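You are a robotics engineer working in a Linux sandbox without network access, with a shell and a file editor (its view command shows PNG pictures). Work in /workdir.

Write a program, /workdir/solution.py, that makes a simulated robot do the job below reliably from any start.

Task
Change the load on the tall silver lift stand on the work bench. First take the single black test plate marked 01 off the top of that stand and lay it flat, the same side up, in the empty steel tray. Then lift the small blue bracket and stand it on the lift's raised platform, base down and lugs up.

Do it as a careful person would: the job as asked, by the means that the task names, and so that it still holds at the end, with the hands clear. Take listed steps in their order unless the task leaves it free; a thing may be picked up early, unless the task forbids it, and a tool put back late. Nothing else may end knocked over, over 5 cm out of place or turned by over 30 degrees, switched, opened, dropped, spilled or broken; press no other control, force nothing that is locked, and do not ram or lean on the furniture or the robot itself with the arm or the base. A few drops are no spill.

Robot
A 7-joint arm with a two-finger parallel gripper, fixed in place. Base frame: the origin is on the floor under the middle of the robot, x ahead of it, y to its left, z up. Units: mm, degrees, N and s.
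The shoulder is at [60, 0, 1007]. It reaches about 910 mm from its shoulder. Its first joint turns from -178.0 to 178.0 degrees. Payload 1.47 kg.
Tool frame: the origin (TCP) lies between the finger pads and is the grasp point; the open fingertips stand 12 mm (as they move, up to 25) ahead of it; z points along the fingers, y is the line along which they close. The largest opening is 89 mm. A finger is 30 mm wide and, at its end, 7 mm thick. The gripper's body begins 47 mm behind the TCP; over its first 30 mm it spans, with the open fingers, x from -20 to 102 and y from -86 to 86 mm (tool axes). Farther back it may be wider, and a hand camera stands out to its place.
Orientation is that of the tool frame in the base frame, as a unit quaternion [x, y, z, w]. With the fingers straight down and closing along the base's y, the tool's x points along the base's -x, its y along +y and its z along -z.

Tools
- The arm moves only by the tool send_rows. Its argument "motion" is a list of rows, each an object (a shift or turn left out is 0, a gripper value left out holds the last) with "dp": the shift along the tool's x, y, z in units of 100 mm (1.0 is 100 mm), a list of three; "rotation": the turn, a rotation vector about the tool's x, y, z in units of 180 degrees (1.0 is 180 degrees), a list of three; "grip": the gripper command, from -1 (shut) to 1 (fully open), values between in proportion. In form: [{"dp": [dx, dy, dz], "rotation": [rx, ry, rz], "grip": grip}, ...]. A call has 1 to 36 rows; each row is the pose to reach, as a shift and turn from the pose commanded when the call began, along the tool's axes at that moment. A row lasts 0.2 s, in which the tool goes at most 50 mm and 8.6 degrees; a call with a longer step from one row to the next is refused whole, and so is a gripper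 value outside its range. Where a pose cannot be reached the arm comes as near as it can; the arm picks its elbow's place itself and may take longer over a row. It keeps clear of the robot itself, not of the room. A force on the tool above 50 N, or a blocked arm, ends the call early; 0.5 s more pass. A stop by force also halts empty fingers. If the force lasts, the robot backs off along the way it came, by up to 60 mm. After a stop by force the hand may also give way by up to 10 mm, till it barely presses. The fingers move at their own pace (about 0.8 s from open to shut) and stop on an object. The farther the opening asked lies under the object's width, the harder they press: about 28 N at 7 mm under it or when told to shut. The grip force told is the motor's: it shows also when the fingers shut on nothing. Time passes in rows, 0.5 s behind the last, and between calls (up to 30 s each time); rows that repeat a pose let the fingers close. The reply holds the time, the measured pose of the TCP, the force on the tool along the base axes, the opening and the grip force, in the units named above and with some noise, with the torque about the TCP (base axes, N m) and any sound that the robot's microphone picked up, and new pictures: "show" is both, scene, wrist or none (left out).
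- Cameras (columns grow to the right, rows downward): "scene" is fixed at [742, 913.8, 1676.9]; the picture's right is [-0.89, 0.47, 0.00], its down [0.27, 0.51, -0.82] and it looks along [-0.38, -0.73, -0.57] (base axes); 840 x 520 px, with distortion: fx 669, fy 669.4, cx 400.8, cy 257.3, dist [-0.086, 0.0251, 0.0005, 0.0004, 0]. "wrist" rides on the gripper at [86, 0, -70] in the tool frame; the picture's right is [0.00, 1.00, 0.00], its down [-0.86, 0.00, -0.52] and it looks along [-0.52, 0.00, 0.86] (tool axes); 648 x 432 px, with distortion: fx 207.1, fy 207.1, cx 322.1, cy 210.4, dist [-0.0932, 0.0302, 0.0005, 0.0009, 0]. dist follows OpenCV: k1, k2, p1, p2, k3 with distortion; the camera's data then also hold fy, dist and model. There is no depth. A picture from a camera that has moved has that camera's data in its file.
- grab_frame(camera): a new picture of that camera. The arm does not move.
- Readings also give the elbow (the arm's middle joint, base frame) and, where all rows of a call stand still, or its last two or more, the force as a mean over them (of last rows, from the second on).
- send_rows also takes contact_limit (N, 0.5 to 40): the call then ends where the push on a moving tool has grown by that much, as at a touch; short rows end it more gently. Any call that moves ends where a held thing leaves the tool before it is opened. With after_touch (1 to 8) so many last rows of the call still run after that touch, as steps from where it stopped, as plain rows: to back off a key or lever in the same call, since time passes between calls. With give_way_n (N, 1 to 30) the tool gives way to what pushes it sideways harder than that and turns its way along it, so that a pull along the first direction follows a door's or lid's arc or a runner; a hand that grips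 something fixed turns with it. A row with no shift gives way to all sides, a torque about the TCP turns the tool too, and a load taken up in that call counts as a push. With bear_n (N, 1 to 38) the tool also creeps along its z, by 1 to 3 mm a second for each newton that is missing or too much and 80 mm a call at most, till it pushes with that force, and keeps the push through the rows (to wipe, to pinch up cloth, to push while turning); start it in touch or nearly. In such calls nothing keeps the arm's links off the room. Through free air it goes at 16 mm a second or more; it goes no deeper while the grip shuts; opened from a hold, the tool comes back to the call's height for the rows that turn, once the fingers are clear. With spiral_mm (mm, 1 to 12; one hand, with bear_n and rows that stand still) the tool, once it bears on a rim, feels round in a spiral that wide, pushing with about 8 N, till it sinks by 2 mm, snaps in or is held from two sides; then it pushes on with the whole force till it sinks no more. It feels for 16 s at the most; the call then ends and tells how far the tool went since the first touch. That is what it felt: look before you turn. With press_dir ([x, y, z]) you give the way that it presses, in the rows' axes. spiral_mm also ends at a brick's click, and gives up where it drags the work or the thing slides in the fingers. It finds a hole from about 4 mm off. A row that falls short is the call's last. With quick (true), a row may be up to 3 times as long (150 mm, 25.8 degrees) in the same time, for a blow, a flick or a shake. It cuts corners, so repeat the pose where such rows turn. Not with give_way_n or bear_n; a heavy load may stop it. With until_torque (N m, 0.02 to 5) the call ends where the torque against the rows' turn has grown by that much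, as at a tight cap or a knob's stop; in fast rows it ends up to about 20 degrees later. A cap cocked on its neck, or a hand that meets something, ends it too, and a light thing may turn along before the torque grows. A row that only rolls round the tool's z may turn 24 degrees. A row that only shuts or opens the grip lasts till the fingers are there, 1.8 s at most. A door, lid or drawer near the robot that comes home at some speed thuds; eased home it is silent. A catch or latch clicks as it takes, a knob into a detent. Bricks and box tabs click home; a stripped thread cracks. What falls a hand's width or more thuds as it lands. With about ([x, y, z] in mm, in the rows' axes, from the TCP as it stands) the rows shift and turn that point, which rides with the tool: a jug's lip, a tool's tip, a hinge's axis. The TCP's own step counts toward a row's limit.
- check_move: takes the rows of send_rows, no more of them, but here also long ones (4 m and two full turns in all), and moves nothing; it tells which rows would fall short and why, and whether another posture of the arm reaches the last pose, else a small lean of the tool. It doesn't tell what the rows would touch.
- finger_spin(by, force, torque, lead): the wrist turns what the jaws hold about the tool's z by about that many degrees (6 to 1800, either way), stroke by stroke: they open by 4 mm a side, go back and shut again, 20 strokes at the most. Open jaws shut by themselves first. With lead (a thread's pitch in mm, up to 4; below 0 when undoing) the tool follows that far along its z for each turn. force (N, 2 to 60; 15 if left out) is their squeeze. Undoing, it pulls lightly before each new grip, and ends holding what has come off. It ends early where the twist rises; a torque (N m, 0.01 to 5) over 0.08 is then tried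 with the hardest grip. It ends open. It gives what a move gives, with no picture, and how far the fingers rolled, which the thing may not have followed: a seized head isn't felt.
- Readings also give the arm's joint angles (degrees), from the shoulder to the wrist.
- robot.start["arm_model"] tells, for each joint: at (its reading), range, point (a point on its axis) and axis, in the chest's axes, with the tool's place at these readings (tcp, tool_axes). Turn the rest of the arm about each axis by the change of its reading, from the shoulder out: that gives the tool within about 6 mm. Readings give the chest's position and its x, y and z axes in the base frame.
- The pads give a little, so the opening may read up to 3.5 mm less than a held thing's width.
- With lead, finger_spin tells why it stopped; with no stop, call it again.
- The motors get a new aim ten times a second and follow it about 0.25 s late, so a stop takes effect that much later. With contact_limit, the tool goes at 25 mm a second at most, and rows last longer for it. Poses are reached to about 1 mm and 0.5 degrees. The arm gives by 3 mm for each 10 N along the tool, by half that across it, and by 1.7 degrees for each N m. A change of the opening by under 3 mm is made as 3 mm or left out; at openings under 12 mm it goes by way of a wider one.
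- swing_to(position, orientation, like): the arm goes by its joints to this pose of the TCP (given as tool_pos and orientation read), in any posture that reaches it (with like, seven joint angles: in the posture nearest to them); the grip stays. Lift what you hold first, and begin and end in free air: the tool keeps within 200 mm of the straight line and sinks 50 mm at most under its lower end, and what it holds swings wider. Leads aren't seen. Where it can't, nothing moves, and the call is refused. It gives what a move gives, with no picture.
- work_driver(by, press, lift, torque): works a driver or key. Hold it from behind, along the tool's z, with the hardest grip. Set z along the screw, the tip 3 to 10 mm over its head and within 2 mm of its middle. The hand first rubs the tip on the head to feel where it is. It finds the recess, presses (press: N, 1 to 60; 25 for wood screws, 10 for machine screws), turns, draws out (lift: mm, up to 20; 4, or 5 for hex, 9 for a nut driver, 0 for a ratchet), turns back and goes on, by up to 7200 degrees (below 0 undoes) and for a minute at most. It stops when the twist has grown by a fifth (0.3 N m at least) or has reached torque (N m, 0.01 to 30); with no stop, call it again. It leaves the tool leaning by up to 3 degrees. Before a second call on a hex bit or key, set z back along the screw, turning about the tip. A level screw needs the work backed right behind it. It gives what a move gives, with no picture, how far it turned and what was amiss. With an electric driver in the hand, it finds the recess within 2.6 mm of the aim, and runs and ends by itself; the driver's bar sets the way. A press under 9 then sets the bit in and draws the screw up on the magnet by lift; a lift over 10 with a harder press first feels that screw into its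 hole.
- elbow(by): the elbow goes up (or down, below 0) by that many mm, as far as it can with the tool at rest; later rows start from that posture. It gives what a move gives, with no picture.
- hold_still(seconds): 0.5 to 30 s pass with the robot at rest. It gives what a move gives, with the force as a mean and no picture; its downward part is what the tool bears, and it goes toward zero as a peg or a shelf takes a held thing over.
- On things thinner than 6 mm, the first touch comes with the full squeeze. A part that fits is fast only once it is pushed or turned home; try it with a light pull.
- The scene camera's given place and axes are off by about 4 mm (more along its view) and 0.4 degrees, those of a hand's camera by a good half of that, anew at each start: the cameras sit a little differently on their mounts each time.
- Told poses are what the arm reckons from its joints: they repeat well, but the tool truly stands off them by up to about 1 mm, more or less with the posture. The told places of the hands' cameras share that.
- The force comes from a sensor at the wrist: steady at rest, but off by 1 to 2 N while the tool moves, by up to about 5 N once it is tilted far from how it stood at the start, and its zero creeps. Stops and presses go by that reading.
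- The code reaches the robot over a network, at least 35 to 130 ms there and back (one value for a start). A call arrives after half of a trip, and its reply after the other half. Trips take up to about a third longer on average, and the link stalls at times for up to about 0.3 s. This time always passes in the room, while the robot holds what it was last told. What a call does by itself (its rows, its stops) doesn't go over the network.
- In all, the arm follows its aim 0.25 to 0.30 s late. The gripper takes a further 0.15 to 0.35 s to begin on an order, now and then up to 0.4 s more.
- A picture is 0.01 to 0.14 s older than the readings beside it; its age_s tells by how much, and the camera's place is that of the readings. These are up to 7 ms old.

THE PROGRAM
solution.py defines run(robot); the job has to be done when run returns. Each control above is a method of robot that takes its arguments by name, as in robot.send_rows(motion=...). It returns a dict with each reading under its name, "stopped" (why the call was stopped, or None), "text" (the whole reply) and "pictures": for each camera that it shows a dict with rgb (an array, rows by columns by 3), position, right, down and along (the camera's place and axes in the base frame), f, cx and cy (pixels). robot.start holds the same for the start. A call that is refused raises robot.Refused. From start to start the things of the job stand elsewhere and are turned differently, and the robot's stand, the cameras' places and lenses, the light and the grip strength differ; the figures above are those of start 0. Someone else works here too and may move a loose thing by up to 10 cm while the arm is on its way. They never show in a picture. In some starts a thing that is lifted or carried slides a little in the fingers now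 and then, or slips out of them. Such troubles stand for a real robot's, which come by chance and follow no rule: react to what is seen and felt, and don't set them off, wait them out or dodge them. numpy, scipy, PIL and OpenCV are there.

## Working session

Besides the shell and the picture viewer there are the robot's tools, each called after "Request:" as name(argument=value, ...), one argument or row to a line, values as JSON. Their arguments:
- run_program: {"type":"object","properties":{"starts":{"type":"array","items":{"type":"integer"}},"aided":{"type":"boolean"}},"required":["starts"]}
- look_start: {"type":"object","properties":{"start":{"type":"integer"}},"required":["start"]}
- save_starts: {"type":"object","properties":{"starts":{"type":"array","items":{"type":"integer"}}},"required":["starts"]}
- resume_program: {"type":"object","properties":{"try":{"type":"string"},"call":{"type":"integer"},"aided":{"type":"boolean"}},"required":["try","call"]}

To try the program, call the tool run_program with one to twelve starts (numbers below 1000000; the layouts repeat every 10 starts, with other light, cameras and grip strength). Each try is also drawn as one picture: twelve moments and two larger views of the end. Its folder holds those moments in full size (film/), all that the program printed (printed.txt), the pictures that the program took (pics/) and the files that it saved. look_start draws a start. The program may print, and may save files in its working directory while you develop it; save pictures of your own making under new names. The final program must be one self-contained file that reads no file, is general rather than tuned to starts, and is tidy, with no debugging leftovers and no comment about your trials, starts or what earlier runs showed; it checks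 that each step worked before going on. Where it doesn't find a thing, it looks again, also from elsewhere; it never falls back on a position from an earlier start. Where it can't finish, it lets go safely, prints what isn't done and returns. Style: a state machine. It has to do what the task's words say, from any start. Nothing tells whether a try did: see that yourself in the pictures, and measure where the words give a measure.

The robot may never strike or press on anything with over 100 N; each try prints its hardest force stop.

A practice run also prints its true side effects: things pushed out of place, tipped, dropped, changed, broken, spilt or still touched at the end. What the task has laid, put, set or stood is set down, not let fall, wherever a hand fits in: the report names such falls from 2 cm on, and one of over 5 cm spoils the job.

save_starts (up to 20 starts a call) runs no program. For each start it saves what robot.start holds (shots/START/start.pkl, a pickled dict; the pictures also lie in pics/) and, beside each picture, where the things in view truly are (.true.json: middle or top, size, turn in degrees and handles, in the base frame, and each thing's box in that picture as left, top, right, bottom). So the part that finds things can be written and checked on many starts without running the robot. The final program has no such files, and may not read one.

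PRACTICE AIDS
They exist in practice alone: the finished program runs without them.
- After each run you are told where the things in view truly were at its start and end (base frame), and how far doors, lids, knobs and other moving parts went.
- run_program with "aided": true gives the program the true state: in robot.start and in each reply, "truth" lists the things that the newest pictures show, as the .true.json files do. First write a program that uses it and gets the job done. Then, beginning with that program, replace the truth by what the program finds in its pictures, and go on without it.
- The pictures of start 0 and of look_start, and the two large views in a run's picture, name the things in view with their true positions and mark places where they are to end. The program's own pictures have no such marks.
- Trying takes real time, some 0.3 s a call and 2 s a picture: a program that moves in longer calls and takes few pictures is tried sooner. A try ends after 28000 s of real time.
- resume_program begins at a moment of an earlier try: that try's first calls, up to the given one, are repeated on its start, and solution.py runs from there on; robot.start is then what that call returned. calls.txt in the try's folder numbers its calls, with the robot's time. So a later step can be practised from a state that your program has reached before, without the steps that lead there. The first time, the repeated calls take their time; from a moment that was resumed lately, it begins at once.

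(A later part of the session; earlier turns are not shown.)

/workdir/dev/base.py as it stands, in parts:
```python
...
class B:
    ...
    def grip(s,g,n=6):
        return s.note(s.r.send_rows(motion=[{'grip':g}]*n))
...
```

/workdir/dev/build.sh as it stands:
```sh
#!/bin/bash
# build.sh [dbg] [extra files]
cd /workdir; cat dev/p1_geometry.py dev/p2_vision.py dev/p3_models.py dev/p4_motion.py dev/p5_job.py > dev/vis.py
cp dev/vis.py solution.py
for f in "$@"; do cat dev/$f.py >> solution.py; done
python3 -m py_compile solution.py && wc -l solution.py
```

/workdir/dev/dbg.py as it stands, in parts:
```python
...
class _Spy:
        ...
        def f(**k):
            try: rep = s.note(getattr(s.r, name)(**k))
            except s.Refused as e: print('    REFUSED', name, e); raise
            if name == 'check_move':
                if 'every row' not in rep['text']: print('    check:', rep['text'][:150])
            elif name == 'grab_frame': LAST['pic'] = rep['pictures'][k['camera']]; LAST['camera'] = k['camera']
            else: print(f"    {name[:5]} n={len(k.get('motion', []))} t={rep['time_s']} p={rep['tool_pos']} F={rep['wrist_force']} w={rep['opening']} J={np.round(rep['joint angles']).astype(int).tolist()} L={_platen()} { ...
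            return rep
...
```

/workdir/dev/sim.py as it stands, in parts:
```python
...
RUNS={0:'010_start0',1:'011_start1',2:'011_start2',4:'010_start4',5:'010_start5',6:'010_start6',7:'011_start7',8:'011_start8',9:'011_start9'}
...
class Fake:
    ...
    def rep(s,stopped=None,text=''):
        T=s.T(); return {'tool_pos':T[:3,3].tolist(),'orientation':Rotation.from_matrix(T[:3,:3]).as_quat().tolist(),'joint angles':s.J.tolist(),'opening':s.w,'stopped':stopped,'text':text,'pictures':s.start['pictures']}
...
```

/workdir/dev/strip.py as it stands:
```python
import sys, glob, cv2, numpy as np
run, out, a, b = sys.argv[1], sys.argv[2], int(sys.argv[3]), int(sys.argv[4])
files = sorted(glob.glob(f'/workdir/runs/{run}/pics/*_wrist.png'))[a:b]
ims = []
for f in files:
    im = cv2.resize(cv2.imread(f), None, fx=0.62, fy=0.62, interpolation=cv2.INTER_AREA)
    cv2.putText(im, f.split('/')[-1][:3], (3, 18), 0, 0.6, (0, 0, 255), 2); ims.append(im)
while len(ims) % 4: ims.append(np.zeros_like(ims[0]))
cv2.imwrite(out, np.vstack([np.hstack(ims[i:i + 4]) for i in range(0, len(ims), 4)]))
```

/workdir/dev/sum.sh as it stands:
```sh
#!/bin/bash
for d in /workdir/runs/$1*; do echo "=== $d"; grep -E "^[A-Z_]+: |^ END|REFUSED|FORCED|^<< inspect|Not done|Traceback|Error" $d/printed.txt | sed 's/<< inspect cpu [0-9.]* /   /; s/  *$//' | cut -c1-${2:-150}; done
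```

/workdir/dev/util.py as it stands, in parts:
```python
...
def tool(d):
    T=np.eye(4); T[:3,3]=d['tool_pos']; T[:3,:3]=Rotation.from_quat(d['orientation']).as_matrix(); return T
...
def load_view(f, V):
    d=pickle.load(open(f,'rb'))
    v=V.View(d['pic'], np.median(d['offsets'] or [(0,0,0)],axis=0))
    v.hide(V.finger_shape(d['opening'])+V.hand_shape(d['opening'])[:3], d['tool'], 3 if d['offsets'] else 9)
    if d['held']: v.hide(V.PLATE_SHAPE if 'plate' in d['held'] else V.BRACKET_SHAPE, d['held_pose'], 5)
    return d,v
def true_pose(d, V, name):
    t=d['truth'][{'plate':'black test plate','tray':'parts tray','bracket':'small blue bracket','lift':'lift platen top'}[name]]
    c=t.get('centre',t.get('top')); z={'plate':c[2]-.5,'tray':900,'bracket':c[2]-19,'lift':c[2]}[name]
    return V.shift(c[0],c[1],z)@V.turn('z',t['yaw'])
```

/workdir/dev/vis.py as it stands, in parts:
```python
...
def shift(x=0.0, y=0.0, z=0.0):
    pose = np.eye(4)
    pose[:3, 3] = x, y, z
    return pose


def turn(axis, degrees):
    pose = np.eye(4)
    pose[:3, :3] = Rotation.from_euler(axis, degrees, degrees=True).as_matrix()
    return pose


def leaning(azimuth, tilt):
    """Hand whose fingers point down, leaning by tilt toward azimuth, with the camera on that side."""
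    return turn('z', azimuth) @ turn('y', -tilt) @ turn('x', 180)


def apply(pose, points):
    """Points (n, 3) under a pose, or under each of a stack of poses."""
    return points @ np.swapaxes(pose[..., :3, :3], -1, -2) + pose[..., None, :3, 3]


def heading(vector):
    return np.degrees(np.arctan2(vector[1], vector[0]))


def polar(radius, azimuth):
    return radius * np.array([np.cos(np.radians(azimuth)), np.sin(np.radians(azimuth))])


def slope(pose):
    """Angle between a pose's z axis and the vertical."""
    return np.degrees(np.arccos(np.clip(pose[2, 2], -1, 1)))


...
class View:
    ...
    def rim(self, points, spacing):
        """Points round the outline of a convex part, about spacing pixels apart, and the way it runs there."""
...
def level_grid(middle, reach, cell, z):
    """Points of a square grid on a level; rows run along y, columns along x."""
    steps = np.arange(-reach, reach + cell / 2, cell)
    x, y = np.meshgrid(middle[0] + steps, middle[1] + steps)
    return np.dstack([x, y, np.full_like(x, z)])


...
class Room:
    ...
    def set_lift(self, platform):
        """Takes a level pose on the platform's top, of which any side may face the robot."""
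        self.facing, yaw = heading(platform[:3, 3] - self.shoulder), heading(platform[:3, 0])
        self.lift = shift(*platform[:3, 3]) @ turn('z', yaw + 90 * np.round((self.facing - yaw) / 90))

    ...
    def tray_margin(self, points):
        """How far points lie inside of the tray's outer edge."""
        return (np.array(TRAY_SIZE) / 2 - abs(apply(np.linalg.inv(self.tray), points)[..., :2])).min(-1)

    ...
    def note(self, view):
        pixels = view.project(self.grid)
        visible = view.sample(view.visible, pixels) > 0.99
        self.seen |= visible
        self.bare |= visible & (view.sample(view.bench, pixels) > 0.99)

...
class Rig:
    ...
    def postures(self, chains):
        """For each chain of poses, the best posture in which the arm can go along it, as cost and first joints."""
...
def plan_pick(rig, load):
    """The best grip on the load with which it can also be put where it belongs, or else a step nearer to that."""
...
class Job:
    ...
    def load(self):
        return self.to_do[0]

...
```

```bash
cd /workdir && dev/sum.sh 028 | cut -c1-170 | awk '/start74/,/start75/; /start78/,/start79/; /start81/,/start86/' | head -150
```

```text
=== /workdir/runs/028_start74
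PICK: the test plate left the fingers
   the test plate [ 559.7  478.2 1216.1] yaw 47.1 slope 0.0 TRUE [561.0, 478.0, 1216.0] -43.0 tilt 0 [1213.0, 1218.0]
FORCED DROP the test plate row 3 of 12 at [ 439.2  419.8 1127.6]
CARRY: the test plate left the fingers
   the test plate [402.9 393.9 916.7] yaw 34.4 slope 15.2 TRUE [404.0, 394.0, 917.0] -56.0 tilt 15 [904.0, 930.0]
   the test plate [403.5 394.5 916.2] yaw 34.3 slope 16.8 TRUE [404.0, 394.0, 917.0] -56.0 tilt 15 [904.0, 930.0]
PICK: there is no way to grip the test plate
   the test plate [403.2 394.4 916.4] yaw 34.3 slope 15.0 TRUE [404.0, 394.0, 917.0] -56.0 tilt 15 [904.0, 930.0]
PICK: there is no way to grip the test plate
   the test plate [403.4 394.5 916.5] yaw 34.3 slope 16.2 TRUE [404.0, 394.0, 917.0] -56.0 tilt 15 [904.0, 930.0]
PICK: there is no way to grip the test plate
   the test plate [403.  394.3 916.2] yaw 34.3 slope 14.8 TRUE [404.0, 394.0, 917.0] -56.0 tilt 15 [904.0, 930.0]
PICK: there is no way to grip the test plate
   the test plate [403.1 394.2 916.1] yaw 34.3 slope 14.9 TRUE [404.0, 394.0, 917.0] -56.0 tilt 15 [904.0, 930.0]
PICK: there is no way to grip the test plate
   the test plate [402.9 394.4 916. ] yaw 34.3 slope 14.5 TRUE [404.0, 394.0, 917.0] -56.0 tilt 15 [904.0, 930.0]
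PICK: there is no way to grip the test plate
   the test plate [403.1 394.4 916.2] yaw 34.3 slope 14.7 TRUE [404.0, 394.0, 917.0] -56.0 tilt 15 [904.0, 930.0]
PICK: there is no way to grip the test plate
   the test plate [402.9 394.3 915.8] yaw 34.3 slope 14.5 TRUE [404.0, 394.0, 917.0] -56.0 tilt 15 [904.0, 930.0]
PICK: there is no way to grip the test plate
   the test plate [403.  394.4 916.3] yaw 34.3 slope 14.7 TRUE [404.0, 394.0, 917.0] -56.0 tilt 15 [904.0, 930.0]
PICK: there is no way to grip the test plate
   the test plate [403.1 394.5 915.9] yaw 34.4 slope 14.8 TRUE [404.0, 394.0, 917.0] -56.0 tilt 15 [904.0, 930.0]
PICK: there is no way to grip the test plate
   the test plate [403.7 394.4 916.4] yaw 34.3 slope 16.5 TRUE [404.0, 394.0, 917.0] -56.0 tilt 15 [904.0, 930.0]
PICK: there is no way to grip the test plate
Not done: lay the test plate in the tray, the same side up. Last trouble: there is no way to grip the test plate
Not done: stand the blue bracket on the lift's platform. Last trouble: there is no way to grip the test plate
 END {'SURVEY': 1, 'SEARCH': 11, 'INSPECT': 13, 'PICK': 13, 'CARRY': 1} todo ['the test plate', 'the blue bracket']
=== /workdir/runs/028_start75
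=== /workdir/runs/028_start78
FORCED DROP the test plate row 10 of 17 at [ 242.1  422.6 1025.7]
CARRY: the test plate left the fingers
   the test plate [269.4 424.  915.2] yaw 75.0 slope 14.3 TRUE [271.0, 424.0, 917.0] -16.0 tilt 14 [904.0, 929.0]
PICK: there is no way to grip the test plate
   the test plate [269.2 424.1 914.8] yaw 75.0 slope 14.2 TRUE [271.0, 424.0, 917.0] -16.0 tilt 14 [904.0, 929.0]
PICK: there is no way to grip the test plate
   the test plate [269.1 423.9 914.9] yaw 75.0 slope 14.3 TRUE [271.0, 424.0, 917.0] -16.0 tilt 14 [904.0, 929.0]
PICK: there is no way to grip the test plate
   the test plate [269.3 424.3 915. ] yaw 75.0 slope 14.6 TRUE [271.0, 424.0, 917.0] -16.0 tilt 14 [904.0, 929.0]
PICK: there is no way to grip the test plate
   the test plate [269.3 424.1 915. ] yaw 75.0 slope 14.2 TRUE [271.0, 424.0, 917.0] -16.0 tilt 14 [904.0, 929.0]
PICK: there is no way to grip the test plate
   the test plate [269.1 424.2 915.2] yaw 75.0 slope 14.8 TRUE [271.0, 424.0, 917.0] -16.0 tilt 14 [904.0, 929.0]
PICK: there is no way to grip the test plate
   the test plate [269.2 424.3 915.5] yaw 75.0 slope 14.8 TRUE [271.0, 424.0, 917.0] -16.0 tilt 14 [904.0, 929.0]
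PICK: there is no way to grip the test plate
   the test plate [269.3 424.1 915.3] yaw 74.9 slope 14.8 TRUE [271.0, 424.0, 917.0] -16.0 tilt 14 [904.0, 929.0]
PICK: there is no way to grip the test plate
   the test plate [269.2 424.  914.8] yaw 74.9 slope 14.4 TRUE [271.0, 424.0, 917.0] -16.0 tilt 14 [904.0, 929.0]
PICK: there is no way to grip the test plate
   the test plate [269.2 423.9 914.7] yaw 74.9 slope 14.2 TRUE [271.0, 424.0, 917.0] -16.0 tilt 14 [904.0, 929.0]
PICK: there is no way to grip the test plate
   the test plate [269.3 424.2 915.3] yaw 75.0 slope 14.7 TRUE [271.0, 424.0, 917.0] -16.0 tilt 14 [904.0, 929.0]
PICK: there is no way to grip the test plate
Not done: lay the test plate in the tray, the same side up. Last trouble: there is no way to grip the test plate
Not done: stand the blue bracket on the lift's platform. Last trouble: there is no way to grip the test plate
 END {'SURVEY': 1, 'SEARCH': 11, 'INSPECT': 11, 'PICK': 12, 'CARRY': 1} todo ['the test plate', 'the blue bracket']
=== /workdir/runs/028_start79
=== /workdir/runs/028_start81
PICK: the test plate left the fingers
   the test plate [ 561.   407.2 1216.3] yaw 47.3 slope 0.0 TRUE [212.0, -158.0, 2.0] 144.0 tilt 0 [0.0, 5.0]
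INSPECT: the test plate is not there
   the test plate [ 561.   407.2 1216.3] yaw 47.3 slope 0.0 TRUE [212.0, -158.0, 2.0] 144.0 tilt 0 [0.0, 5.0]
   the test plate [ 561.   407.2 1216.3] yaw 47.3 slope 0.0 TRUE [212.0, -158.0, 2.0] 144.0 tilt 0 [0.0, 5.0]
INSPECT: the test plate is not there
   the test plate [ 561.   407.2 1216.3] yaw 47.3 slope 0.0 TRUE [212.0, -158.0, 2.0] 144.0 tilt 0 [0.0, 5.0]
INSPECT: the test plate is not there
   the test plate [ 561.   407.2 1216.3] yaw 47.3 slope 0.0 TRUE [212.0, -158.0, 2.0] 144.0 tilt 0 [0.0, 5.0]
INSPECT: the test plate is not there
   the test plate [ 561.   407.2 1216.3] yaw 47.3 slope 0.0 TRUE [212.0, -158.0, 2.0] 144.0 tilt 0 [0.0, 5.0]
INSPECT: the test plate is not there
   the test plate [ 561.   407.2 1216.3] yaw 47.3 slope 0.0 TRUE [212.0, -158.0, 2.0] 144.0 tilt 0 [0.0, 5.0]
   the test plate [ 561.   407.2 1216.3] yaw 47.3 slope 0.0 TRUE [212.0, -158.0, 2.0] 144.0 tilt 0 [0.0, 5.0]
INSPECT: the test plate is not there
   the test plate [ 561.   407.2 1216.3] yaw 47.3 slope 0.0 TRUE [212.0, -158.0, 2.0] 144.0 tilt 0 [0.0, 5.0]
INSPECT: the test plate is not there
   the test plate [ 561.   407.2 1216.3] yaw 47.3 slope 0.0 TRUE [212.0, -158.0, 2.0] 144.0 tilt 0 [0.0, 5.0]
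INSPECT: the test plate is not there
   the test plate [ 561.   407.2 1216.3] yaw 47.3 slope 0.0 TRUE [212.0, -158.0, 2.0] 144.0 tilt 0 [0.0, 5.0]
INSPECT: the test plate is not there
   the test plate [ 561.   407.2 1216.3] yaw 47.3 slope 0.0 TRUE [212.0, -158.0, 2.0] 144.0 tilt 0 [0.0, 5.0]
   the test plate [ 561.   407.2 1216.3] yaw 47.3 slope 0.0 TRUE [212.0, -158.0, 2.0] 144.0 tilt 0 [0.0, 5.0]
INSPECT: the test plate is not there
   the test plate [ 561.   407.2 1216.3] yaw 47.3 slope 0.0 TRUE [212.0, -158.0, 2.0] 144.0 tilt 0 [0.0, 5.0]
INSPECT: the test plate is not there
   the test plate [ 561.   407.2 1216.3] yaw 47.3 slope 0.0 TRUE [212.0, -158.0, 2.0] 144.0 tilt 0 [0.0, 5.0]
INSPECT: the test plate is not there
   the test plate [ 561.   407.2 1216.3] yaw 47.3 slope 0.0 TRUE [212.0, -158.0, 2.0] 144.0 tilt 0 [0.0, 5.0]
INSPECT: no place to look from can be reached
   the test plate [ 561.   407.2 1216.3] yaw 47.3 slope 0.0 TRUE [212.0, -158.0, 2.0] 144.0 tilt 0 [0.0, 5.0]
   the test plate [ 561.   407.2 1216.3] yaw 47.3 slope 0.0 TRUE [212.0, -158.0, 2.0] 144.0 tilt 0 [0.0, 5.0]
INSPECT: the test plate is not there
   the test plate [ 561.   407.2 1216.3] yaw 47.3 slope 0.0 TRUE [212.0, -158.0, 2.0] 144.0 tilt 0 [0.0, 5.0]
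INSPECT: the test plate is not there
   the test plate [ 561.   407.2 1216.3] yaw 47.3 slope 0.0 TRUE [212.0, -158.0, 2.0] 144.0 tilt 0 [0.0, 5.0]
INSPECT: the test plate is not there
   the test plate [ 561.   407.2 1216.3] yaw 47.3 slope 0.0 TRUE [212.0, -158.0, 2.0] 144.0 tilt 0 [0.0, 5.0]
INSPECT: the test plate is not there
   the test plate [ 561.   407.2 1216.3] yaw 47.3 slope 0.0 TRUE [212.0, -158.0, 2.0] 144.0 tilt 0 [0.0, 5.0]
   the test plate [ 561.   407.2 1216.3] yaw 47.3 slope 0.0 TRUE [212.0, -158.0, 2.0] 144.0 tilt 0 [0.0, 5.0]
INSPECT: the test plate is not there
   the test plate [ 561.   407.2 1216.3] yaw 47.3 slope 0.0 TRUE [212.0, -158.0, 2.0] 144.0 tilt 0 [0.0, 5.0]
INSPECT: the test plate is not there
   the test plate [ 561.   407.2 1216.3] yaw 47.3 slope 0.0 TRUE [212.0, -158.0, 2.0] 144.0 tilt 0 [0.0, 5.0]
INSPECT: the test plate is not there
   the test plate [737.4 765.9 939.5] yaw -136.1 slope 25.6 TRUE [212.0, -158.0, 2.0] 144.0 tilt 0 [0.0, 5.0]
   the test plate [737.4 765.9 939.5] yaw -136.1 slope 25.6 TRUE [212.0, -158.0, 2.0] 144.0 tilt 0 [0.0, 5.0]
INSPECT: no place to look from can be reached
   the test plate [737.4 765.9 939.5] yaw -136.1 slope 25.6 TRUE [212.0, -158.0, 2.0] 144.0 tilt 0 [0.0, 5.0]
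   the test plate [737.4 765.9 939.5] yaw -136.1 slope 25.6 TRUE [212.0, -158.0, 2.0] 144.0 tilt 0 [0.0, 5.0]
INSPECT: the test plate is not there
   the test plate [737.4 765.9 939.5] yaw -136.1 slope 25.6 TRUE [212.0, -158.0, 2.0] 144.0 tilt 0 [0.0, 5.0]
INSPECT: the test plate is not there
   the test plate [737.4 765.9 939.5] yaw -136.1 slope 25.6 TRUE [212.0, -158.0, 2.0] 144.0 tilt 0 [0.0, 5.0]
INSPECT: the test plate is not there
   the test plate [737.4 765.9 939.5] yaw -136.1 slope 25.6 TRUE [212.0, -158.0, 2.0] 144.0 tilt 0 [0.0, 5.0]
INSPECT: the test plate is not there
   the test plate [737.4 765.9 939.5] yaw -136.1 slope 25.6 TRUE [212.0, -158.0, 2.0] 144.0 tilt 0 [0.0, 5.0]
   the test plate [737.4 765.9 939.5] yaw -136.1 slope 25.6 TRUE [212.0, -158.0, 2.0] 144.0 tilt 0 [0.0, 5.0]
INSPECT: the test plate is not there
   the test plate [737.4 765.9 939.5] yaw -136.1 slope 25.6 TRUE [212.0, -158.0, 2.0] 144.0 tilt 0 [0.0, 5.0]
INSPECT: the test plate is not there
   the test plate [737.4 765.9 939.5] yaw -136.1 slope 25.6 TRUE [212.0, -158.0, 2.0] 144.0 tilt 0 [0.0, 5.0]
INSPECT: the test plate is not there
   the test plate [737.4 765.9 939.5] yaw -136.1 slope 25.6 TRUE [212.0, -158.0, 2.0] 144.0 tilt 0 [0.0, 5.0]
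INSPECT: the test plate is not there
   the test plate [737.4 765.9 939.5] yaw -136.1 slope 25.6 TRUE [212.0, -158.0, 2.0] 144.0 tilt 0 [0.0, 5.0]
   the test plate [737.4 765.9 939.5] yaw -136.1 slope 25.6 TRUE [212.0, -158.0, 2.0] 144.0 tilt 0 [0.0, 5.0]
INSPECT: the test plate is not there
   the test plate [737.4 765.9 939.5] yaw -136.1 slope 25.6 TRUE [212.0, -158.0, 2.0] 144.0 tilt 0 [0.0, 5.0]
INSPECT: the test plate is not there
   the test plate [737.4 765.9 939.5] yaw -136.1 slope 25.6 TRUE [212.0, -158.0, 2.0] 144.0 tilt 0 [0.0, 5.0]
INSPECT: the test plate is not there
   the test plate [737.4 765.9 939.5] yaw -136.1 slope 25.6 TRUE [212.0, -158.0, 2.0] 144.0 tilt 0 [0.0, 5.0]
INSPECT: the test plate is not there
   the test plate [737.4 765.9 939.5] yaw -136.1 slope 25.6 TRUE [212.0, -158.0, 2.0] 144.0 tilt 0 [0.0, 5.0]
   the test plate [737.4 765.9 939.5] yaw -136.1 slope 25.6 TRUE [212.0, -158.0, 2.0] 144.0 tilt 0 [0.0, 5.0]
INSPECT: the test plate is not there
   the test plate [737.4 765.9 939.5] yaw -136.1 slope 25.6 TRUE [212.0, -158.0, 2.0] 144.0 tilt 0 [0.0, 5.0]
INSPECT: the test plate is not there
   the test plate [737.4 765.9 939.5] yaw -136.1 slope 25.6 TRUE [212.0, -158.0, 2.0] 144.0 tilt 0 [0.0, 5.0]
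INSPECT: the test plate is not there
   the test plate [737.4 765.9 939.5] yaw -136.1 slope 25.6 TRUE [212.0, -158.0, 2.0] 144.0 tilt 0 [0.0, 5.0]
INSPECT: the test plate is not there
   the test plate [737.4 765.9 939.5] yaw -136.1 slope 25.6 TRUE [212.0, -158.0, 2.0] 144.0 tilt 0 [0.0, 5.0]
   the test plate [737.4 765.9 939.5] yaw -136.1 slope 25.6 TRUE [212.0, -158.0, 2.0] 144.0 tilt 0 [0.0, 5.0]
INSPECT: the test plate is not there
```

```bash
cd /workdir && grep -v '^\s*$' runs/028_start81/printed.txt | cut -c1-230 | sed -n 1,50p; python3 dev/strip.py 028_start81 pics/s81.png 2 10; grep -c . runs/028_start81/printed.txt; tail -5 runs/028_start81/printed.txt | cut -c1-200
```

```text
>> survey
    send_ n=26 t=6.7 p=[238.9, 312.2, 1370.2] F=[0.0, 0.8, 1.4] w=88.8 J=[52, -34, 6, 95, 0, 79, 5] L=100.0 
    view 001 
    send_ n=7 t=9.0 p=[365.6, 192.6, 1370.4] F=[0.0, 0.8, 1.3] w=88.8 J=[47, -34, -9, 95, -4, 79, -2] L=100.0 
    view 002 
<< survey cpu 3.7 the test plate [ 560.7  409.  1215.5] yaw 47.3 slope 0.0 TRUE [561.0, 408.0, 1216.0] -43.0 tilt 0 [1213.0, 1218.0]
   tray [213.3 302.5 900. ] yaw 30.0 slope 0.0  TRUE [214.0, 302.0, 903.0] 30.0 tilt None None lift [ 560.7  409.  1213. ] yaw 47.3 slope 0.0
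>> pick
   PLAN pick az 47 tilt 30 width 80.0 at [-2.7  0.   6.3] cost 1.32 J [ 34.  -8.   0.  88.   7.  71. -13.]
    send_ n=8 t=19.4 p=[474.1, 314.8, 1264.7] F=[0.1, 0.5, 0.9] w=88.8 J=[50, -9, -14, 88, 4, 71, -11] L=100.0 
    send_ n=2 t=21.0 p=[473.8, 315.0, 1264.1] F=[-0.2, 0.9, 1.0] w=86.1 J=[50, -9, -14, 88, 4, 70, -11] L=100.0 
    view 003 
      fit refit_load colour support 0.98 seen 1.00 moved [1.3 0.5]
<< refit_load cpu 0.1 the test plate [ 560.8  407.7 1215.5] yaw 46.8 slope 0.0 TRUE [561.0, 408.0, 1216.0] -43.0 tilt 0 [1213.0, 1218.0]
    send_ n=8 t=23.4 p=[558.7, 405.9, 1254.3] F=[-0.2, 0.6, 0.8] w=86.1 J=[47, 19, -14, 57, 10, 75, -12] L=100.0 
    view 004 
      fit refit_load colour support 0.98 seen 1.00 moved [0.9 0.4]
<< refit_load cpu 0.1 the test plate [ 561.   407.2 1216.3] yaw 47.3 slope 0.0 TRUE [561.0, 408.0, 1216.0] -43.0 tilt 0 [1213.0, 1218.0]
    send_ n=4 t=25.0 p=[559.6, 405.7, 1242.0] F=[-0.1, 0.8, 1.2] w=86.1 J=[47, 18, -13, 60, 11, 73, -13] L=100.0 
    send_ n=10 t=27.6 p=[559.4, 404.9, 1222.6] F=[0.0, 0.4, 1.1] w=86.1 J=[48, 15, -13, 68, 9, 68, -12] L=100.0 
    send_ n=2 t=29.6 p=[559.0, 405.0, 1223.0] F=[-0.1, 0.9, 1.4] w=80.1 J=[48, 15, -13, 68, 9, 68, -12] L=99.9 
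    send_ n=7 t=31.6 p=[559.9, 405.3, 1254.0] F=[-0.1, 0.4, 0.6] w=80.1 J=[46, 20, -13, 56, 11, 76, -12] L=99.9 
    send_ n=8 t=34.4 p=[474.0, 313.2, 1265.1] F=[-0.1, 0.4, 1.1] w=0.0 J=[48, -9, -12, 88, 4, 70, -12] L=99.9 stopped in row 8: the held thing left the tool; th
<< pick cpu 4.8 the test plate [ 561.   407.2 1216.3] yaw 47.3 slope 0.0 TRUE [277.0, -88.0, 569.0] 159.0 tilt 66 [517.0, 622.0]
PICK: the test plate left the fingers
>> inspect
    send_ n=11 t=37.7 p=[440.6, 288.5, 1003.1] F=[0.0, 0.7, 1.6] w=0.0 J=[41, -20, -4, 146, -3, 19, 2] L=99.9 
    send_ n=2 t=39.7 p=[440.5, 288.6, 1003.0] F=[0.2, 0.5, 1.3] w=88.8 J=[41, -20, -4, 146, -3, 19, 2] L=99.9 
    view 005 
    send_ n=5 t=42.5 p=[410.8, 260.1, 1100.9] F=[0.0, 0.6, 1.3] w=88.8 J=[42, -34, -5, 140, -4, 39, 2] L=99.9 
    swing n=0 t=44.3 p=[540.0, 249.0, 1193.8] F=[-0.1, 1.6, 2.6] w=88.8 J=[22, -20, -4, 136, -44, -10, 25] L=99.9 
    swing n=0 t=46.1 p=[441.2, 232.4, 1100.6] F=[-0.2, 0.8, 1.7] w=88.8 J=[6, -6, -8, 130, -102, -59, 63] L=99.9 
    send_ n=6 t=48.0 p=[441.4, 232.2, 966.7] F=[0.0, 1.1, 1.6] w=88.8 J=[5, 10, -8, 145, -83, -60, 28] L=99.9 
    view 006 
<< inspect cpu 7.6 the test plate [ 561.   407.2 1216.3] yaw 47.3 slope 0.0 TRUE [212.0, -158.0, 2.0] 144.0 tilt 0 [0.0, 5.0]
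INSPECT: the test plate is not there
>> inspect
<< inspect cpu 0.0 the test plate [ 561.   407.2 1216.3] yaw 47.3 slope 0.0 TRUE [212.0, -158.0, 2.0] 144.0 tilt 0 [0.0, 5.0]
>> search
    send_ n=6 t=56.6 p=[440.8, 231.5, 1100.3] F=[-0.1, 1.4, 1.3] w=88.8 J=[5, -5, -7, 130, -102, -60, 63] L=99.9 
    swing n=0 t=58.4 p=[602.5, 168.8, 1302.0] F=[0.0, 1.5, 3.0] w=88.8 J=[14, -15, -8, 118, -66, -13, 38] L=99.9 
    swing n=0 t=60.2 p=[566.8, 79.5, 1389.1] F=[0.2, 1.1, 2.3] w=88.8 J=[15, -24, -2, 107, -29, 33, 14] L=99.9 
    swing n=0 t=62.0 p=[385.4, 153.0, 1370.0] F=[0.1, 0.9, 1.3] w=88.8 J=[22, -34, -1, 96, 7, 79, -10] L=99.9 
    view 007 
    send_ n=7 t=64.4 p=[276.1, 287.7, 1370.3] F=[0.3, 0.9, 1.4] w=88.8 J=[27, -36, 13, 95, 12, 80, -3] L=99.9 
    view 008 
      fit refit_tray yellow support 1.00 seen 1.00 moved [0.4 0.1]
   tray [213.3 302.8 900. ] yaw 30.0 slope 0.0  TRUE [214.0, 302.0, 903.0] 30.0 tilt None None lift [ 561.   407.2 1213.8] yaw 47.3 slope 0.0
<< search cpu 3.4 the test plate [ 561.   407.2 1216.3] yaw 47.3 slope 0.0 TRUE [212.0, -158.0, 2.0] 144.0 tilt 0 [0.0, 5.0]
>> inspect
513




 END {'SURVEY': 1, 'SEARCH': 11, 'INSPECT': 53, 'PICK': 1} todo ['the test plate', 'the blue bracket']                                                                                                  
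```

View /workdir/pics/s81.png

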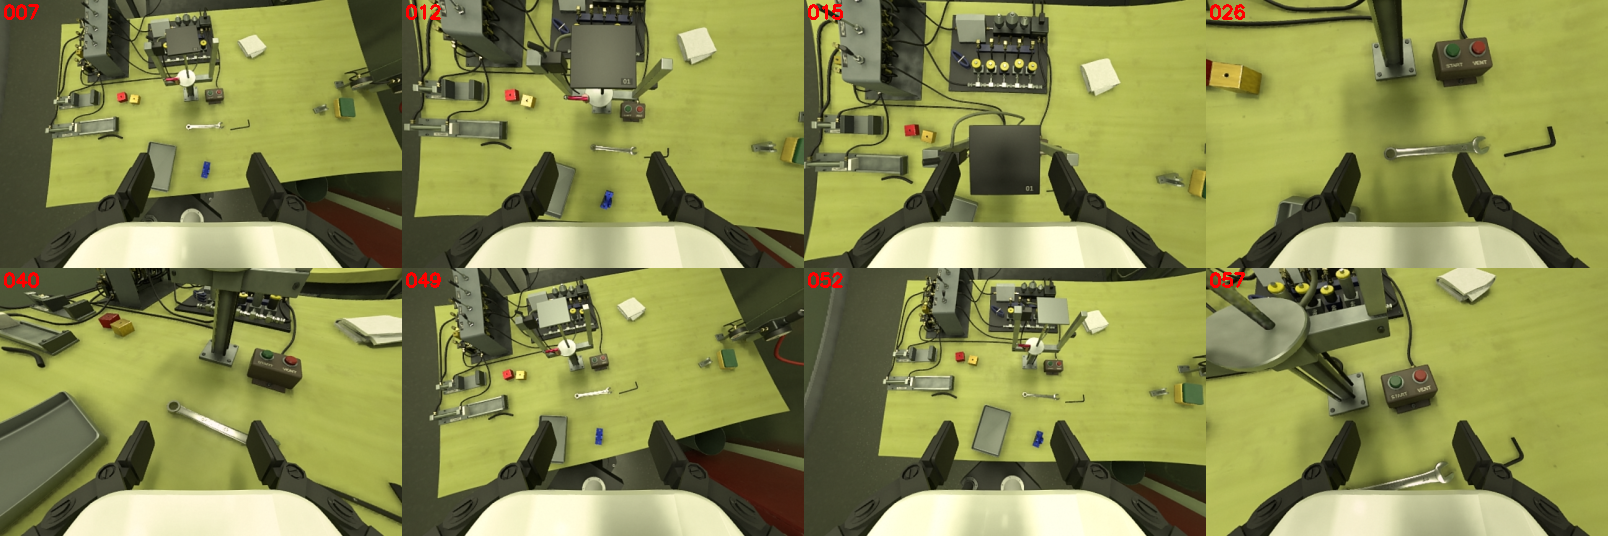

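```bash
cd /workdir && cat dev/sim.py; cat dev/x_tray.py
```

```text
"""Offline check of the planning only: kinematic stand-in for the robot, vision replaced by the given poses."""
import sys, io, contextlib; sys.path.insert(0,'/workdir/dev')
import os; os.environ['OMP_NUM_THREADS']='1'; os.environ['OPENBLAS_NUM_THREADS']='1'
from util import *; import vis as V
cv2.setNumThreads(1)
RUNS={0:'010_start0',1:'011_start1',2:'011_start2',4:'010_start4',5:'010_start5',6:'010_start6',7:'011_start7',8:'011_start8',9:'011_start9'}
W={}
class Refused(Exception): pass
class Fake:
    Refused=Refused
    def __init__(s,st):
        s.start=st; s.arm=V.Arm(st); s.J=np.array(st['joint angles'],float); s.w=88.7; s.held=None; s.t=0; s.worst=(99,''); s.off=0; s.swings=0
    def T(s): return s.arm.forward(s.J[None])[0][0]
    def rep(s,stopped=None,text=''):
        T=s.T(); return {'tool_pos':T[:3,3].tolist(),'orientation':Rotation.from_matrix(T[:3,:3]).as_quat().tolist(),'joint angles':s.J.tolist(),'opening':s.w,'stopped':stopped,'text':text,'pictures':s.start['pictures']}
    def poses(s,motion):
        T=s.T(); out=[]
        for r in motion:
            D=V.shift(*100*np.array(r.get('dp',(0,0,0)),float)); D[:3,:3]=Rotation.from_rotvec(np.pi*np.array(r.get('rotation',(0,0,0)),float)).as_matrix(); out.append(T@D)
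        return out
    def watch(s):
        T=s.T(); room=s.job.room; pts,rad=V.hand_spheres(round(s.w)); items=[('hand',V.apply(T,pts),0)]
        c,r=s.arm.spheres(s.J[None]); items.append(('arm',c[0],r))
        if s.held:
            W[s.held]=T@s.rel; sh=SH[s.held]; items.append(('load',V.apply(W[s.held],np.vstack(sh+[V.filled(sh[0],10)]))+(0,0,2),0))
            s.off+=not room.over_bench(W[s.held])
        for n,p,r in items:
            g=room.clearance(p,r)
            if g<s.worst[0]: s.worst=(round(float(g),1),n,s.state,np.round(T[:3,3]).tolist())
    def send_rows(s,motion,contact_limit=None):
        if 'grip' in motion[0]:
            w=(motion[0]['grip']+1)/2*88.9; s.t+=1.5
            if w<1:
                n='plate' if s.job.load is s.job.plate else 'bracket'; s.held=n; s.rel=np.linalg.inv(s.T())@W[n]; s.w=s.job.work.grip.width
            else:
                s.w=w
                if s.held:
                    P=W[s.held]; lev=s.job.room.level_at(P[:3,3]); sl=V.slope(P); xy=P[:2,3].copy()
                    if s.held=='plate':
                        if sl>150: W['plate']=V.nudged(P,np.r_[0,0,lev+2.5-P[2,3],0,0,0]); s.held=None; return s.rep()
                        if sl>45: xy-=45*P[:2,2]/np.linalg.norm(P[:2,2]); yaw=V.heading(P[:3,2])
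                        else: yaw=V.heading(P[:3,0])
                        W['plate']=V.shift(*xy,lev+2.5)@V.turn('z',yaw)
                    elif sl>80: W['bracket']=P
                    else: W['bracket']=V.shift(*xy,lev)@V.turn('z',V.heading(P[:3,1])-90)
                    s.held=None
            return s.rep()
        s.t+=0.6
        for P in s.poses(motion):
            J,ok=s.arm.solve(P[None],s.J[None],10); s.t+=0.2
            if V.distance(s.arm.forward(J)[0][0],P)[0]>4 or abs(J[0]-s.J).max()>120: return s.rep('fell short')
            if contact_limit and s.held:
                H=P@s.rel
                if min(V.lowest(SH[s.held],H),V.lowest(V.finger_shape(s.w),P))<s.job.room.level_at(H[:3,3])-0.3: return s.rep('force')
            s.J=J[0]; s.watch()
        return s.rep()
    def check_move(s,motion):
        steps=[s.T()]+s.poses(motion)
        return s.rep(text='every row is in reach' if s.arm.follow(steps,s.J) is not None else 'no')
    def swing_to(s,position,orientation,like):
        s.t+=1.6; s.swings+=1
        for J in np.linspace(s.J,np.array(like),8): s.J=J; s.watch()
        return s.rep()
    def grab_frame(s,camera): return s.rep()
SH={'plate':V.PLATE_SHAPE,'bracket':V.BRACKET_SHAPE}
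def which(shape): return 'plate' if shape is V.PLATE_SHAPE else 'bracket' if shape is V.BRACKET_SHAPE else 'tray' if shape is V.TRAY_SHAPE else 'lift'
V.fit_outline=lambda shape,pose,*a,**k: V.Fit(pose if which(shape)=='lift' or V.close(pose,W[which(shape)],2,400) else W[which(shape)],1,1)
V.Rig.look=lambda s:None; V.shows_mark=lambda *a:True
V.Plate.recognise=lambda s,*a:W['plate']; V.Bracket.recognise=lambda s,*a:W['bracket']
def scenario(L,name=None,pose=None,verbose=False):
    st=pickle.load(open(f'/workdir/shots/{L}/start.pkl','rb')); f=Fake(st); job=f.job=V.Job(f); room=job.room
    vs=[load_view(p,V) for p in sorted(glob.glob(f'/workdir/runs/{RUNS[L]}/v_*.pkl'))[:8]]
    for d,v in vs: room.note(v)
    d=vs[2][0]; W.update(plate=true_pose(d,V,'plate'),tray=true_pose(d,V,'tray'),bracket=true_pose(d,V,'bracket'))
    job.plate.pose=W['plate']; room.set_lift(W['plate']@V.shift(z=-2.5)); room.tray=W['tray']; W['lift']=room.lift
    state=V.State.PICK; job.bracket.leads=[W['bracket'][:3,3]]
    if name:
        if name=='bracket': room.bare|=room.footprint(V.BRACKET_SHAPE,W['bracket'],25); job.to_do=[job.bracket]; W['plate']=job.plate.pose=W['tray']@V.shift(z=5.5); job.plate.handled=True
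        else: job.to_do=[job.plate]
        room.update(V.PLATE_SHAPE,W['plate'])
        pose=pose(room)
        if pose is None: return None
        W[name]=pose; job.load.handled=True; job.load.leads=[pose[:3,3]]; state=V.State.INSPECT; job.reviewed=True
        job.review=lambda:V.State.DONE
    f.J=job.rig.postures((V.shift(*room.shoulder[:2]+V.polar(380,room.facing),1330)@V.leaning(room.facing,35))[None,None])[1][0]; job.rig.reading=f.rep()
    job.TRIES=dict(job.TRIES); job.TRIES.update({V.State.PICK:6,V.State.CARRY:8,V.State.INSPECT:14,V.State.SEARCH:0})
    log=[]; t0=time.process_time()
    while state is not V.State.DONE:
        job.tries[state]+=1; f.state=state.name
        if job.tries[state]>job.TRIES.get(state,1e9): log.append('GAVE UP'); break
        try:
            s0=state; state=getattr(job,state.name.lower())()
            if verbose: print(s0.name,np.round(f.T()[:3,3]),np.round(f.J),'swings',f.swings)
        except V.Setback as e:
            log.append(f'{state.name}: {e}'); state=job.after_setback(state,e)
            if verbose: print(log[-1],np.round(f.T()[:3,3]),np.round(f.J))
    return dict(ok=not job.to_do,picks=job.tries[V.State.PICK],t=round(f.t),cpu=round(time.process_time()-t0,1),swings=f.swings,off=f.off,worst=f.worst,log=sorted(set(log)))
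def case(seed):
    r=np.random.default_rng(seed); L=int(r.choice(list(RUNS))); name=['plate','bracket'][seed%2]; info={}
    def pose(room):
        for _ in range(200):
            kind=r.choice(['lift','tray','any'],p=[.4,.15,.45])
            p=(room.lift@np.r_[r.uniform(-200,60),r.uniform(-180,180),0,1] if kind=='lift' else room.tray@np.r_[r.uniform(-70,70),r.uniform(-35,35),0,1] if kind=='tray'
               else np.r_[room.shoulder[:2]+V.polar(r.uniform(230,620),room.facing+r.uniform(-55,45)),0,1])[:3]*(1,1,0)+(0,0,900)
            lie=[np.eye(4),V.turn('x',180)][r.integers(2)] if name=='plate' else V.BRACKET_LIES[r.integers(3)][0]
            P=V.shift(*p[:2])@V.resting(SH[name],V.turn('z',r.uniform(0,360))@lie,room.level_at(p))
            pts=V.apply(P,np.vstack(SH[name]+[V.filled(SH[name][0],6)]))
            if room.clearance(pts,0)>-0.5 and room.over_bench(P):
                q=np.linalg.inv(room.lift)@P
                info.update(kind=str(kind),rel=np.round(q[:2,3]).tolist(),yaw=round(V.heading(q[:3,0])),slope=round(V.slope(P)),r=round(np.linalg.norm((P[:3,3]-room.shoulder)[:2]))); return P
    return L,name,pose,info
if __name__=='__main__':
    if sys.argv[1]=='plain':
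        for L in RUNS: print(L,scenario(L),flush=True)
    elif sys.argv[1]=='one':
        L,name,pose,info=case(int(sys.argv[2])); print(scenario(L,name,pose,True),info)
    else:
        for seed in range(int(sys.argv[1]),int(sys.argv[2])):
            L,name,pose,info=case(seed); res=scenario(L,name,pose)
            bad=not res['ok'] or res['log'] or res['worst'][0]<-7 or res['off'] or res['picks']>2
            print('BAD' if bad else 'fine',seed,L,name,*info.values(),*res.values(),flush=True)


# a wrong belief about the tray, standing in for a tray that was moved
_survey = Job.survey
def _new_survey(self):
    r = _survey(self)
    rng = np.random.default_rng(int(self.rig.robot.start['pictures']['wrist']['rgb'].astype(int).sum()) + 1)
    change = np.r_[polar(rng.uniform(20, 100), rng.uniform(0, 360)), 0, 0, 0, rng.uniform(-25, 25)]
    self.room.tray = nudged(self.room.tray, change); print('FORCED tray error', change)
    return r
Job.survey = _new_survey
```

```bash
cd /workdir && dev/build.sh >/dev/null && cat > dev/t_rim.py <<'EOF'
import sys; sys.path.insert(0,'/workdir/dev')
from sim import *
from scipy.optimize import linprog
def rest(room,x,y,yaw):
    P=room.tray@V.shift(x,y,0)@V.turn('z',yaw); a=b=0
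    for _ in range(4):
        g=V.level_grid((0,0),40,2.0,0).reshape(-1,3)
        n=np.array([-a,-b,1.]); n/=np.linalg.norm(n)
        R=np.eye(4); ax=np.cross([0,0,1],n); R[:3,:3]=Rotation.from_rotvec(ax/max(np.linalg.norm(ax),1e-9)*np.arccos(n[2])).as_matrix()
        Q=V.shift(*P[:2,3])@R@V.turn('z',V.heading(P[:3,0]))
        pts=V.apply(Q,g); m=room.tray_margin(pts); h=np.where(m>4,3,np.where(m>=0,22,0))
        d=pts[:,:2]-P[:2,3]
        z,a,b=linprog([1,0,0],A_ub=-np.c_[np.ones(len(d)),d],b_ub=-h,bounds=[(None,None)]*3).x
    return V.shift(z=900+z)@Q@V.shift(z=2.5)
def setup(L):
    st=pickle.load(open(f'/workdir/shots/{L}/start.pkl','rb')); f=Fake(st); job=f.job=V.Job(f); room=job.room
    vs=[load_view(p,V) for p in sorted(glob.glob(f'/workdir/runs/{RUNS[L]}/v_*.pkl'))[:8]]
    for d,v in vs: room.note(v)
    d=vs[2][0]; room.set_lift(true_pose(d,V,'plate')@V.shift(z=-2.5)); room.tray=true_pose(d,V,'tray')
    f.J=job.rig.postures((V.shift(*room.shoulder[:2]+V.polar(380,room.facing),1330)@V.leaning(room.facing,35))[None,None])[1][0]; job.rig.reading=f.rep()
    return job
if __name__=='__main__':
  jobs={}
  for seed in range(int(sys.argv[1]),int(sys.argv[2])):
    r=np.random.default_rng(seed); L=int(r.choice(list(RUNS))); job=jobs.get(L) or jobs.setdefault(L,setup(L))
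    x,y,yaw=r.uniform(-140,140),r.uniform(-105,105),(r.uniform(0,90) if seed%2 else r.normal(0,10))
    P=job.plate.pose=rest(job.room,x,y,yaw); t0=time.process_time()
    try: w=V.plan_pick(job.rig,job.plate); res=f'ok cost {w.cost:.1f}'
    except V.Blocked: res='BLOCKED'
    print(seed,L,round(x),round(y),round(yaw),'slope',round(V.slope(P)),'z',round(P[2,3]),res,'cpu',round(time.process_time()-t0,1),flush=True)
EOF
(python3 -W ignore dev/t_rim.py 0 60 > /tmp/r1.txt 2>&1 & python3 -W ignore dev/t_rim.py 60 120 > /tmp/r2.txt 2>&1; wait); cat /tmp/r1.txt /tmp/r2.txt | grep -c ok; cat /tmp/r1.txt /tmp/r2.txt | grep -v ok
```

```text
117
60 1 -132 -94 -13 slope 16 z 913 BLOCKED cpu 0.8
89 8 76 49 2 slope 0 z 924 BLOCKED cpu 1.1
115 6 29 9 74 slope 13 z 905 BLOCKED cpu 0.9
```

```bash
cd /workdir && cat /tmp/r1.txt /tmp/r2.txt | awk '{print $7, $9, $12}' | sort -n | awk '{printf "%s/%s/%s  ", $1,$2,$3}'; echo; cat > dev/t_rim2.py <<'EOF'
import sys; sys.path.insert(0,'/workdir/dev')
from t_rim import *
for run,L in (('028_start74',4),('028_start78',8)):
    ds=[pickle.load(open(f,'rb')) for f in sorted(glob.glob(f'/workdir/runs/{run}/v_*.pkl'))]
    d=ds[-1]; job=setup(L); job.room.tray=d['tray']; job.plate.pose=d['plate']
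    q=np.linalg.inv(d['tray'])@d['plate']; print(run,'in tray',q[:3,3].round(1),'yaw',round(V.heading(q[:3,0])),'normal',q[:3,2].round(2))
    try: w=V.plan_pick(job.rig,job.plate); print('ok',w.cost,w.grip.tool.round(2))
    except V.Blocked: print('BLOCKED')
EOF
python3 -W ignore dev/t_rim2.py; python3 dev/strip.py 028_start74 pics/a.png 10 14; python3 dev/strip.py 028_start78 pics/b.png 4 8; python3 -c "
import cv2,numpy as np
cv2.imwrite('pics/rim.png',np.vstack([cv2.imread('pics/a.png'),cv2.imread('pics/b.png')]))"
```

```text
0/902/3.8  0/902/3.9  0/902/4.0  0/902/4.3  0/906/3.8  0/906/3.8  0/906/3.9  0/906/4.0  0/906/4.1  0/906/4.1  0/906/4.5  0/906/7.2  0/924/0.7  0/924/0.7  0/924/0.7  0/924/0.7  0/924/0.7  0/924/0.8  0/924/0.8  0/924/0.9  0/924/0.9  0/924/0.9  0/924/1.0  0/924/1.0  0/924/1.0  0/924/1.0  0/924/1.1  0/924/1.1  0/924/1.3  0/924/1.6  0/924/2.4  0/924/5.5  10/915/2.5  10/915/3.9  12/917/3.2  13/905/0.9  13/917/3.1  14/915/1.1  14/915/1.2  14/916/1.0  15/916/6.2  15/917/4.0  15/918/4.5  16/913/0.8  16/914/1.1  16/916/2.9  16/917/4.4  16/918/3.1  16/918/3.3  16/920/2.5  17/914/1.1  17/914/1.1  17/914/1.1  17/914/1.2  17/914/1.3  17/914/1.3  17/915/1.1  17/915/1.1  17/916/1.2  17/917/1.4  17/917/2.9  17/917/8.2  17/919/2.6  17/921/2.4  18/915/1.0  18/915/1.2  18/915/1.3  18/915/1.6  18/916/1.1  18/917/2.0  18/918/1.1  18/919/2.5  18/919/2.5  18/920/2.5  18/921/4.5  18/922/2.5  19/915/1.1  19/918/3.3  19/918/4.1  19/919/2.8  19/919/3.2  19/920/2.6  19/920/2.9  19/921/4.1  19/923/1.2  19/923/1.5  19/923/2.1  20/916/1.1  20/916/1.4  20/917/1.8  20/917/2.2  20/918/4.3  20/919/2.0  20/919/4.0  20/921/1.2  20/922/2.5  21/918/1.8  21/920/4.4  21/923/2.6  21/923/3.1  22/917/1.0  22/917/1.3  22/919/4.1  22/922/1.3  22/923/4.5  23/921/2.9  23/923/1.1  23/923/1.2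  23/924/2.4  24/919/2.8  24/921/2.8  25/919/1.0  25/922/2.8  25/922/3.1  25/922/4.8  26/919/1.1  26/922/2.9  27/921/3.1  27/923/2.5  28/924/2.8  
028_start74 in tray [-48.2  34.   15.9] yaw -88 normal [-0.01 -0.26  0.97]
BLOCKED
028_start78 in tray [-65.8 -11.9  14.7] yaw -96 normal [0.25 0.   0.97]
BLOCKED
```

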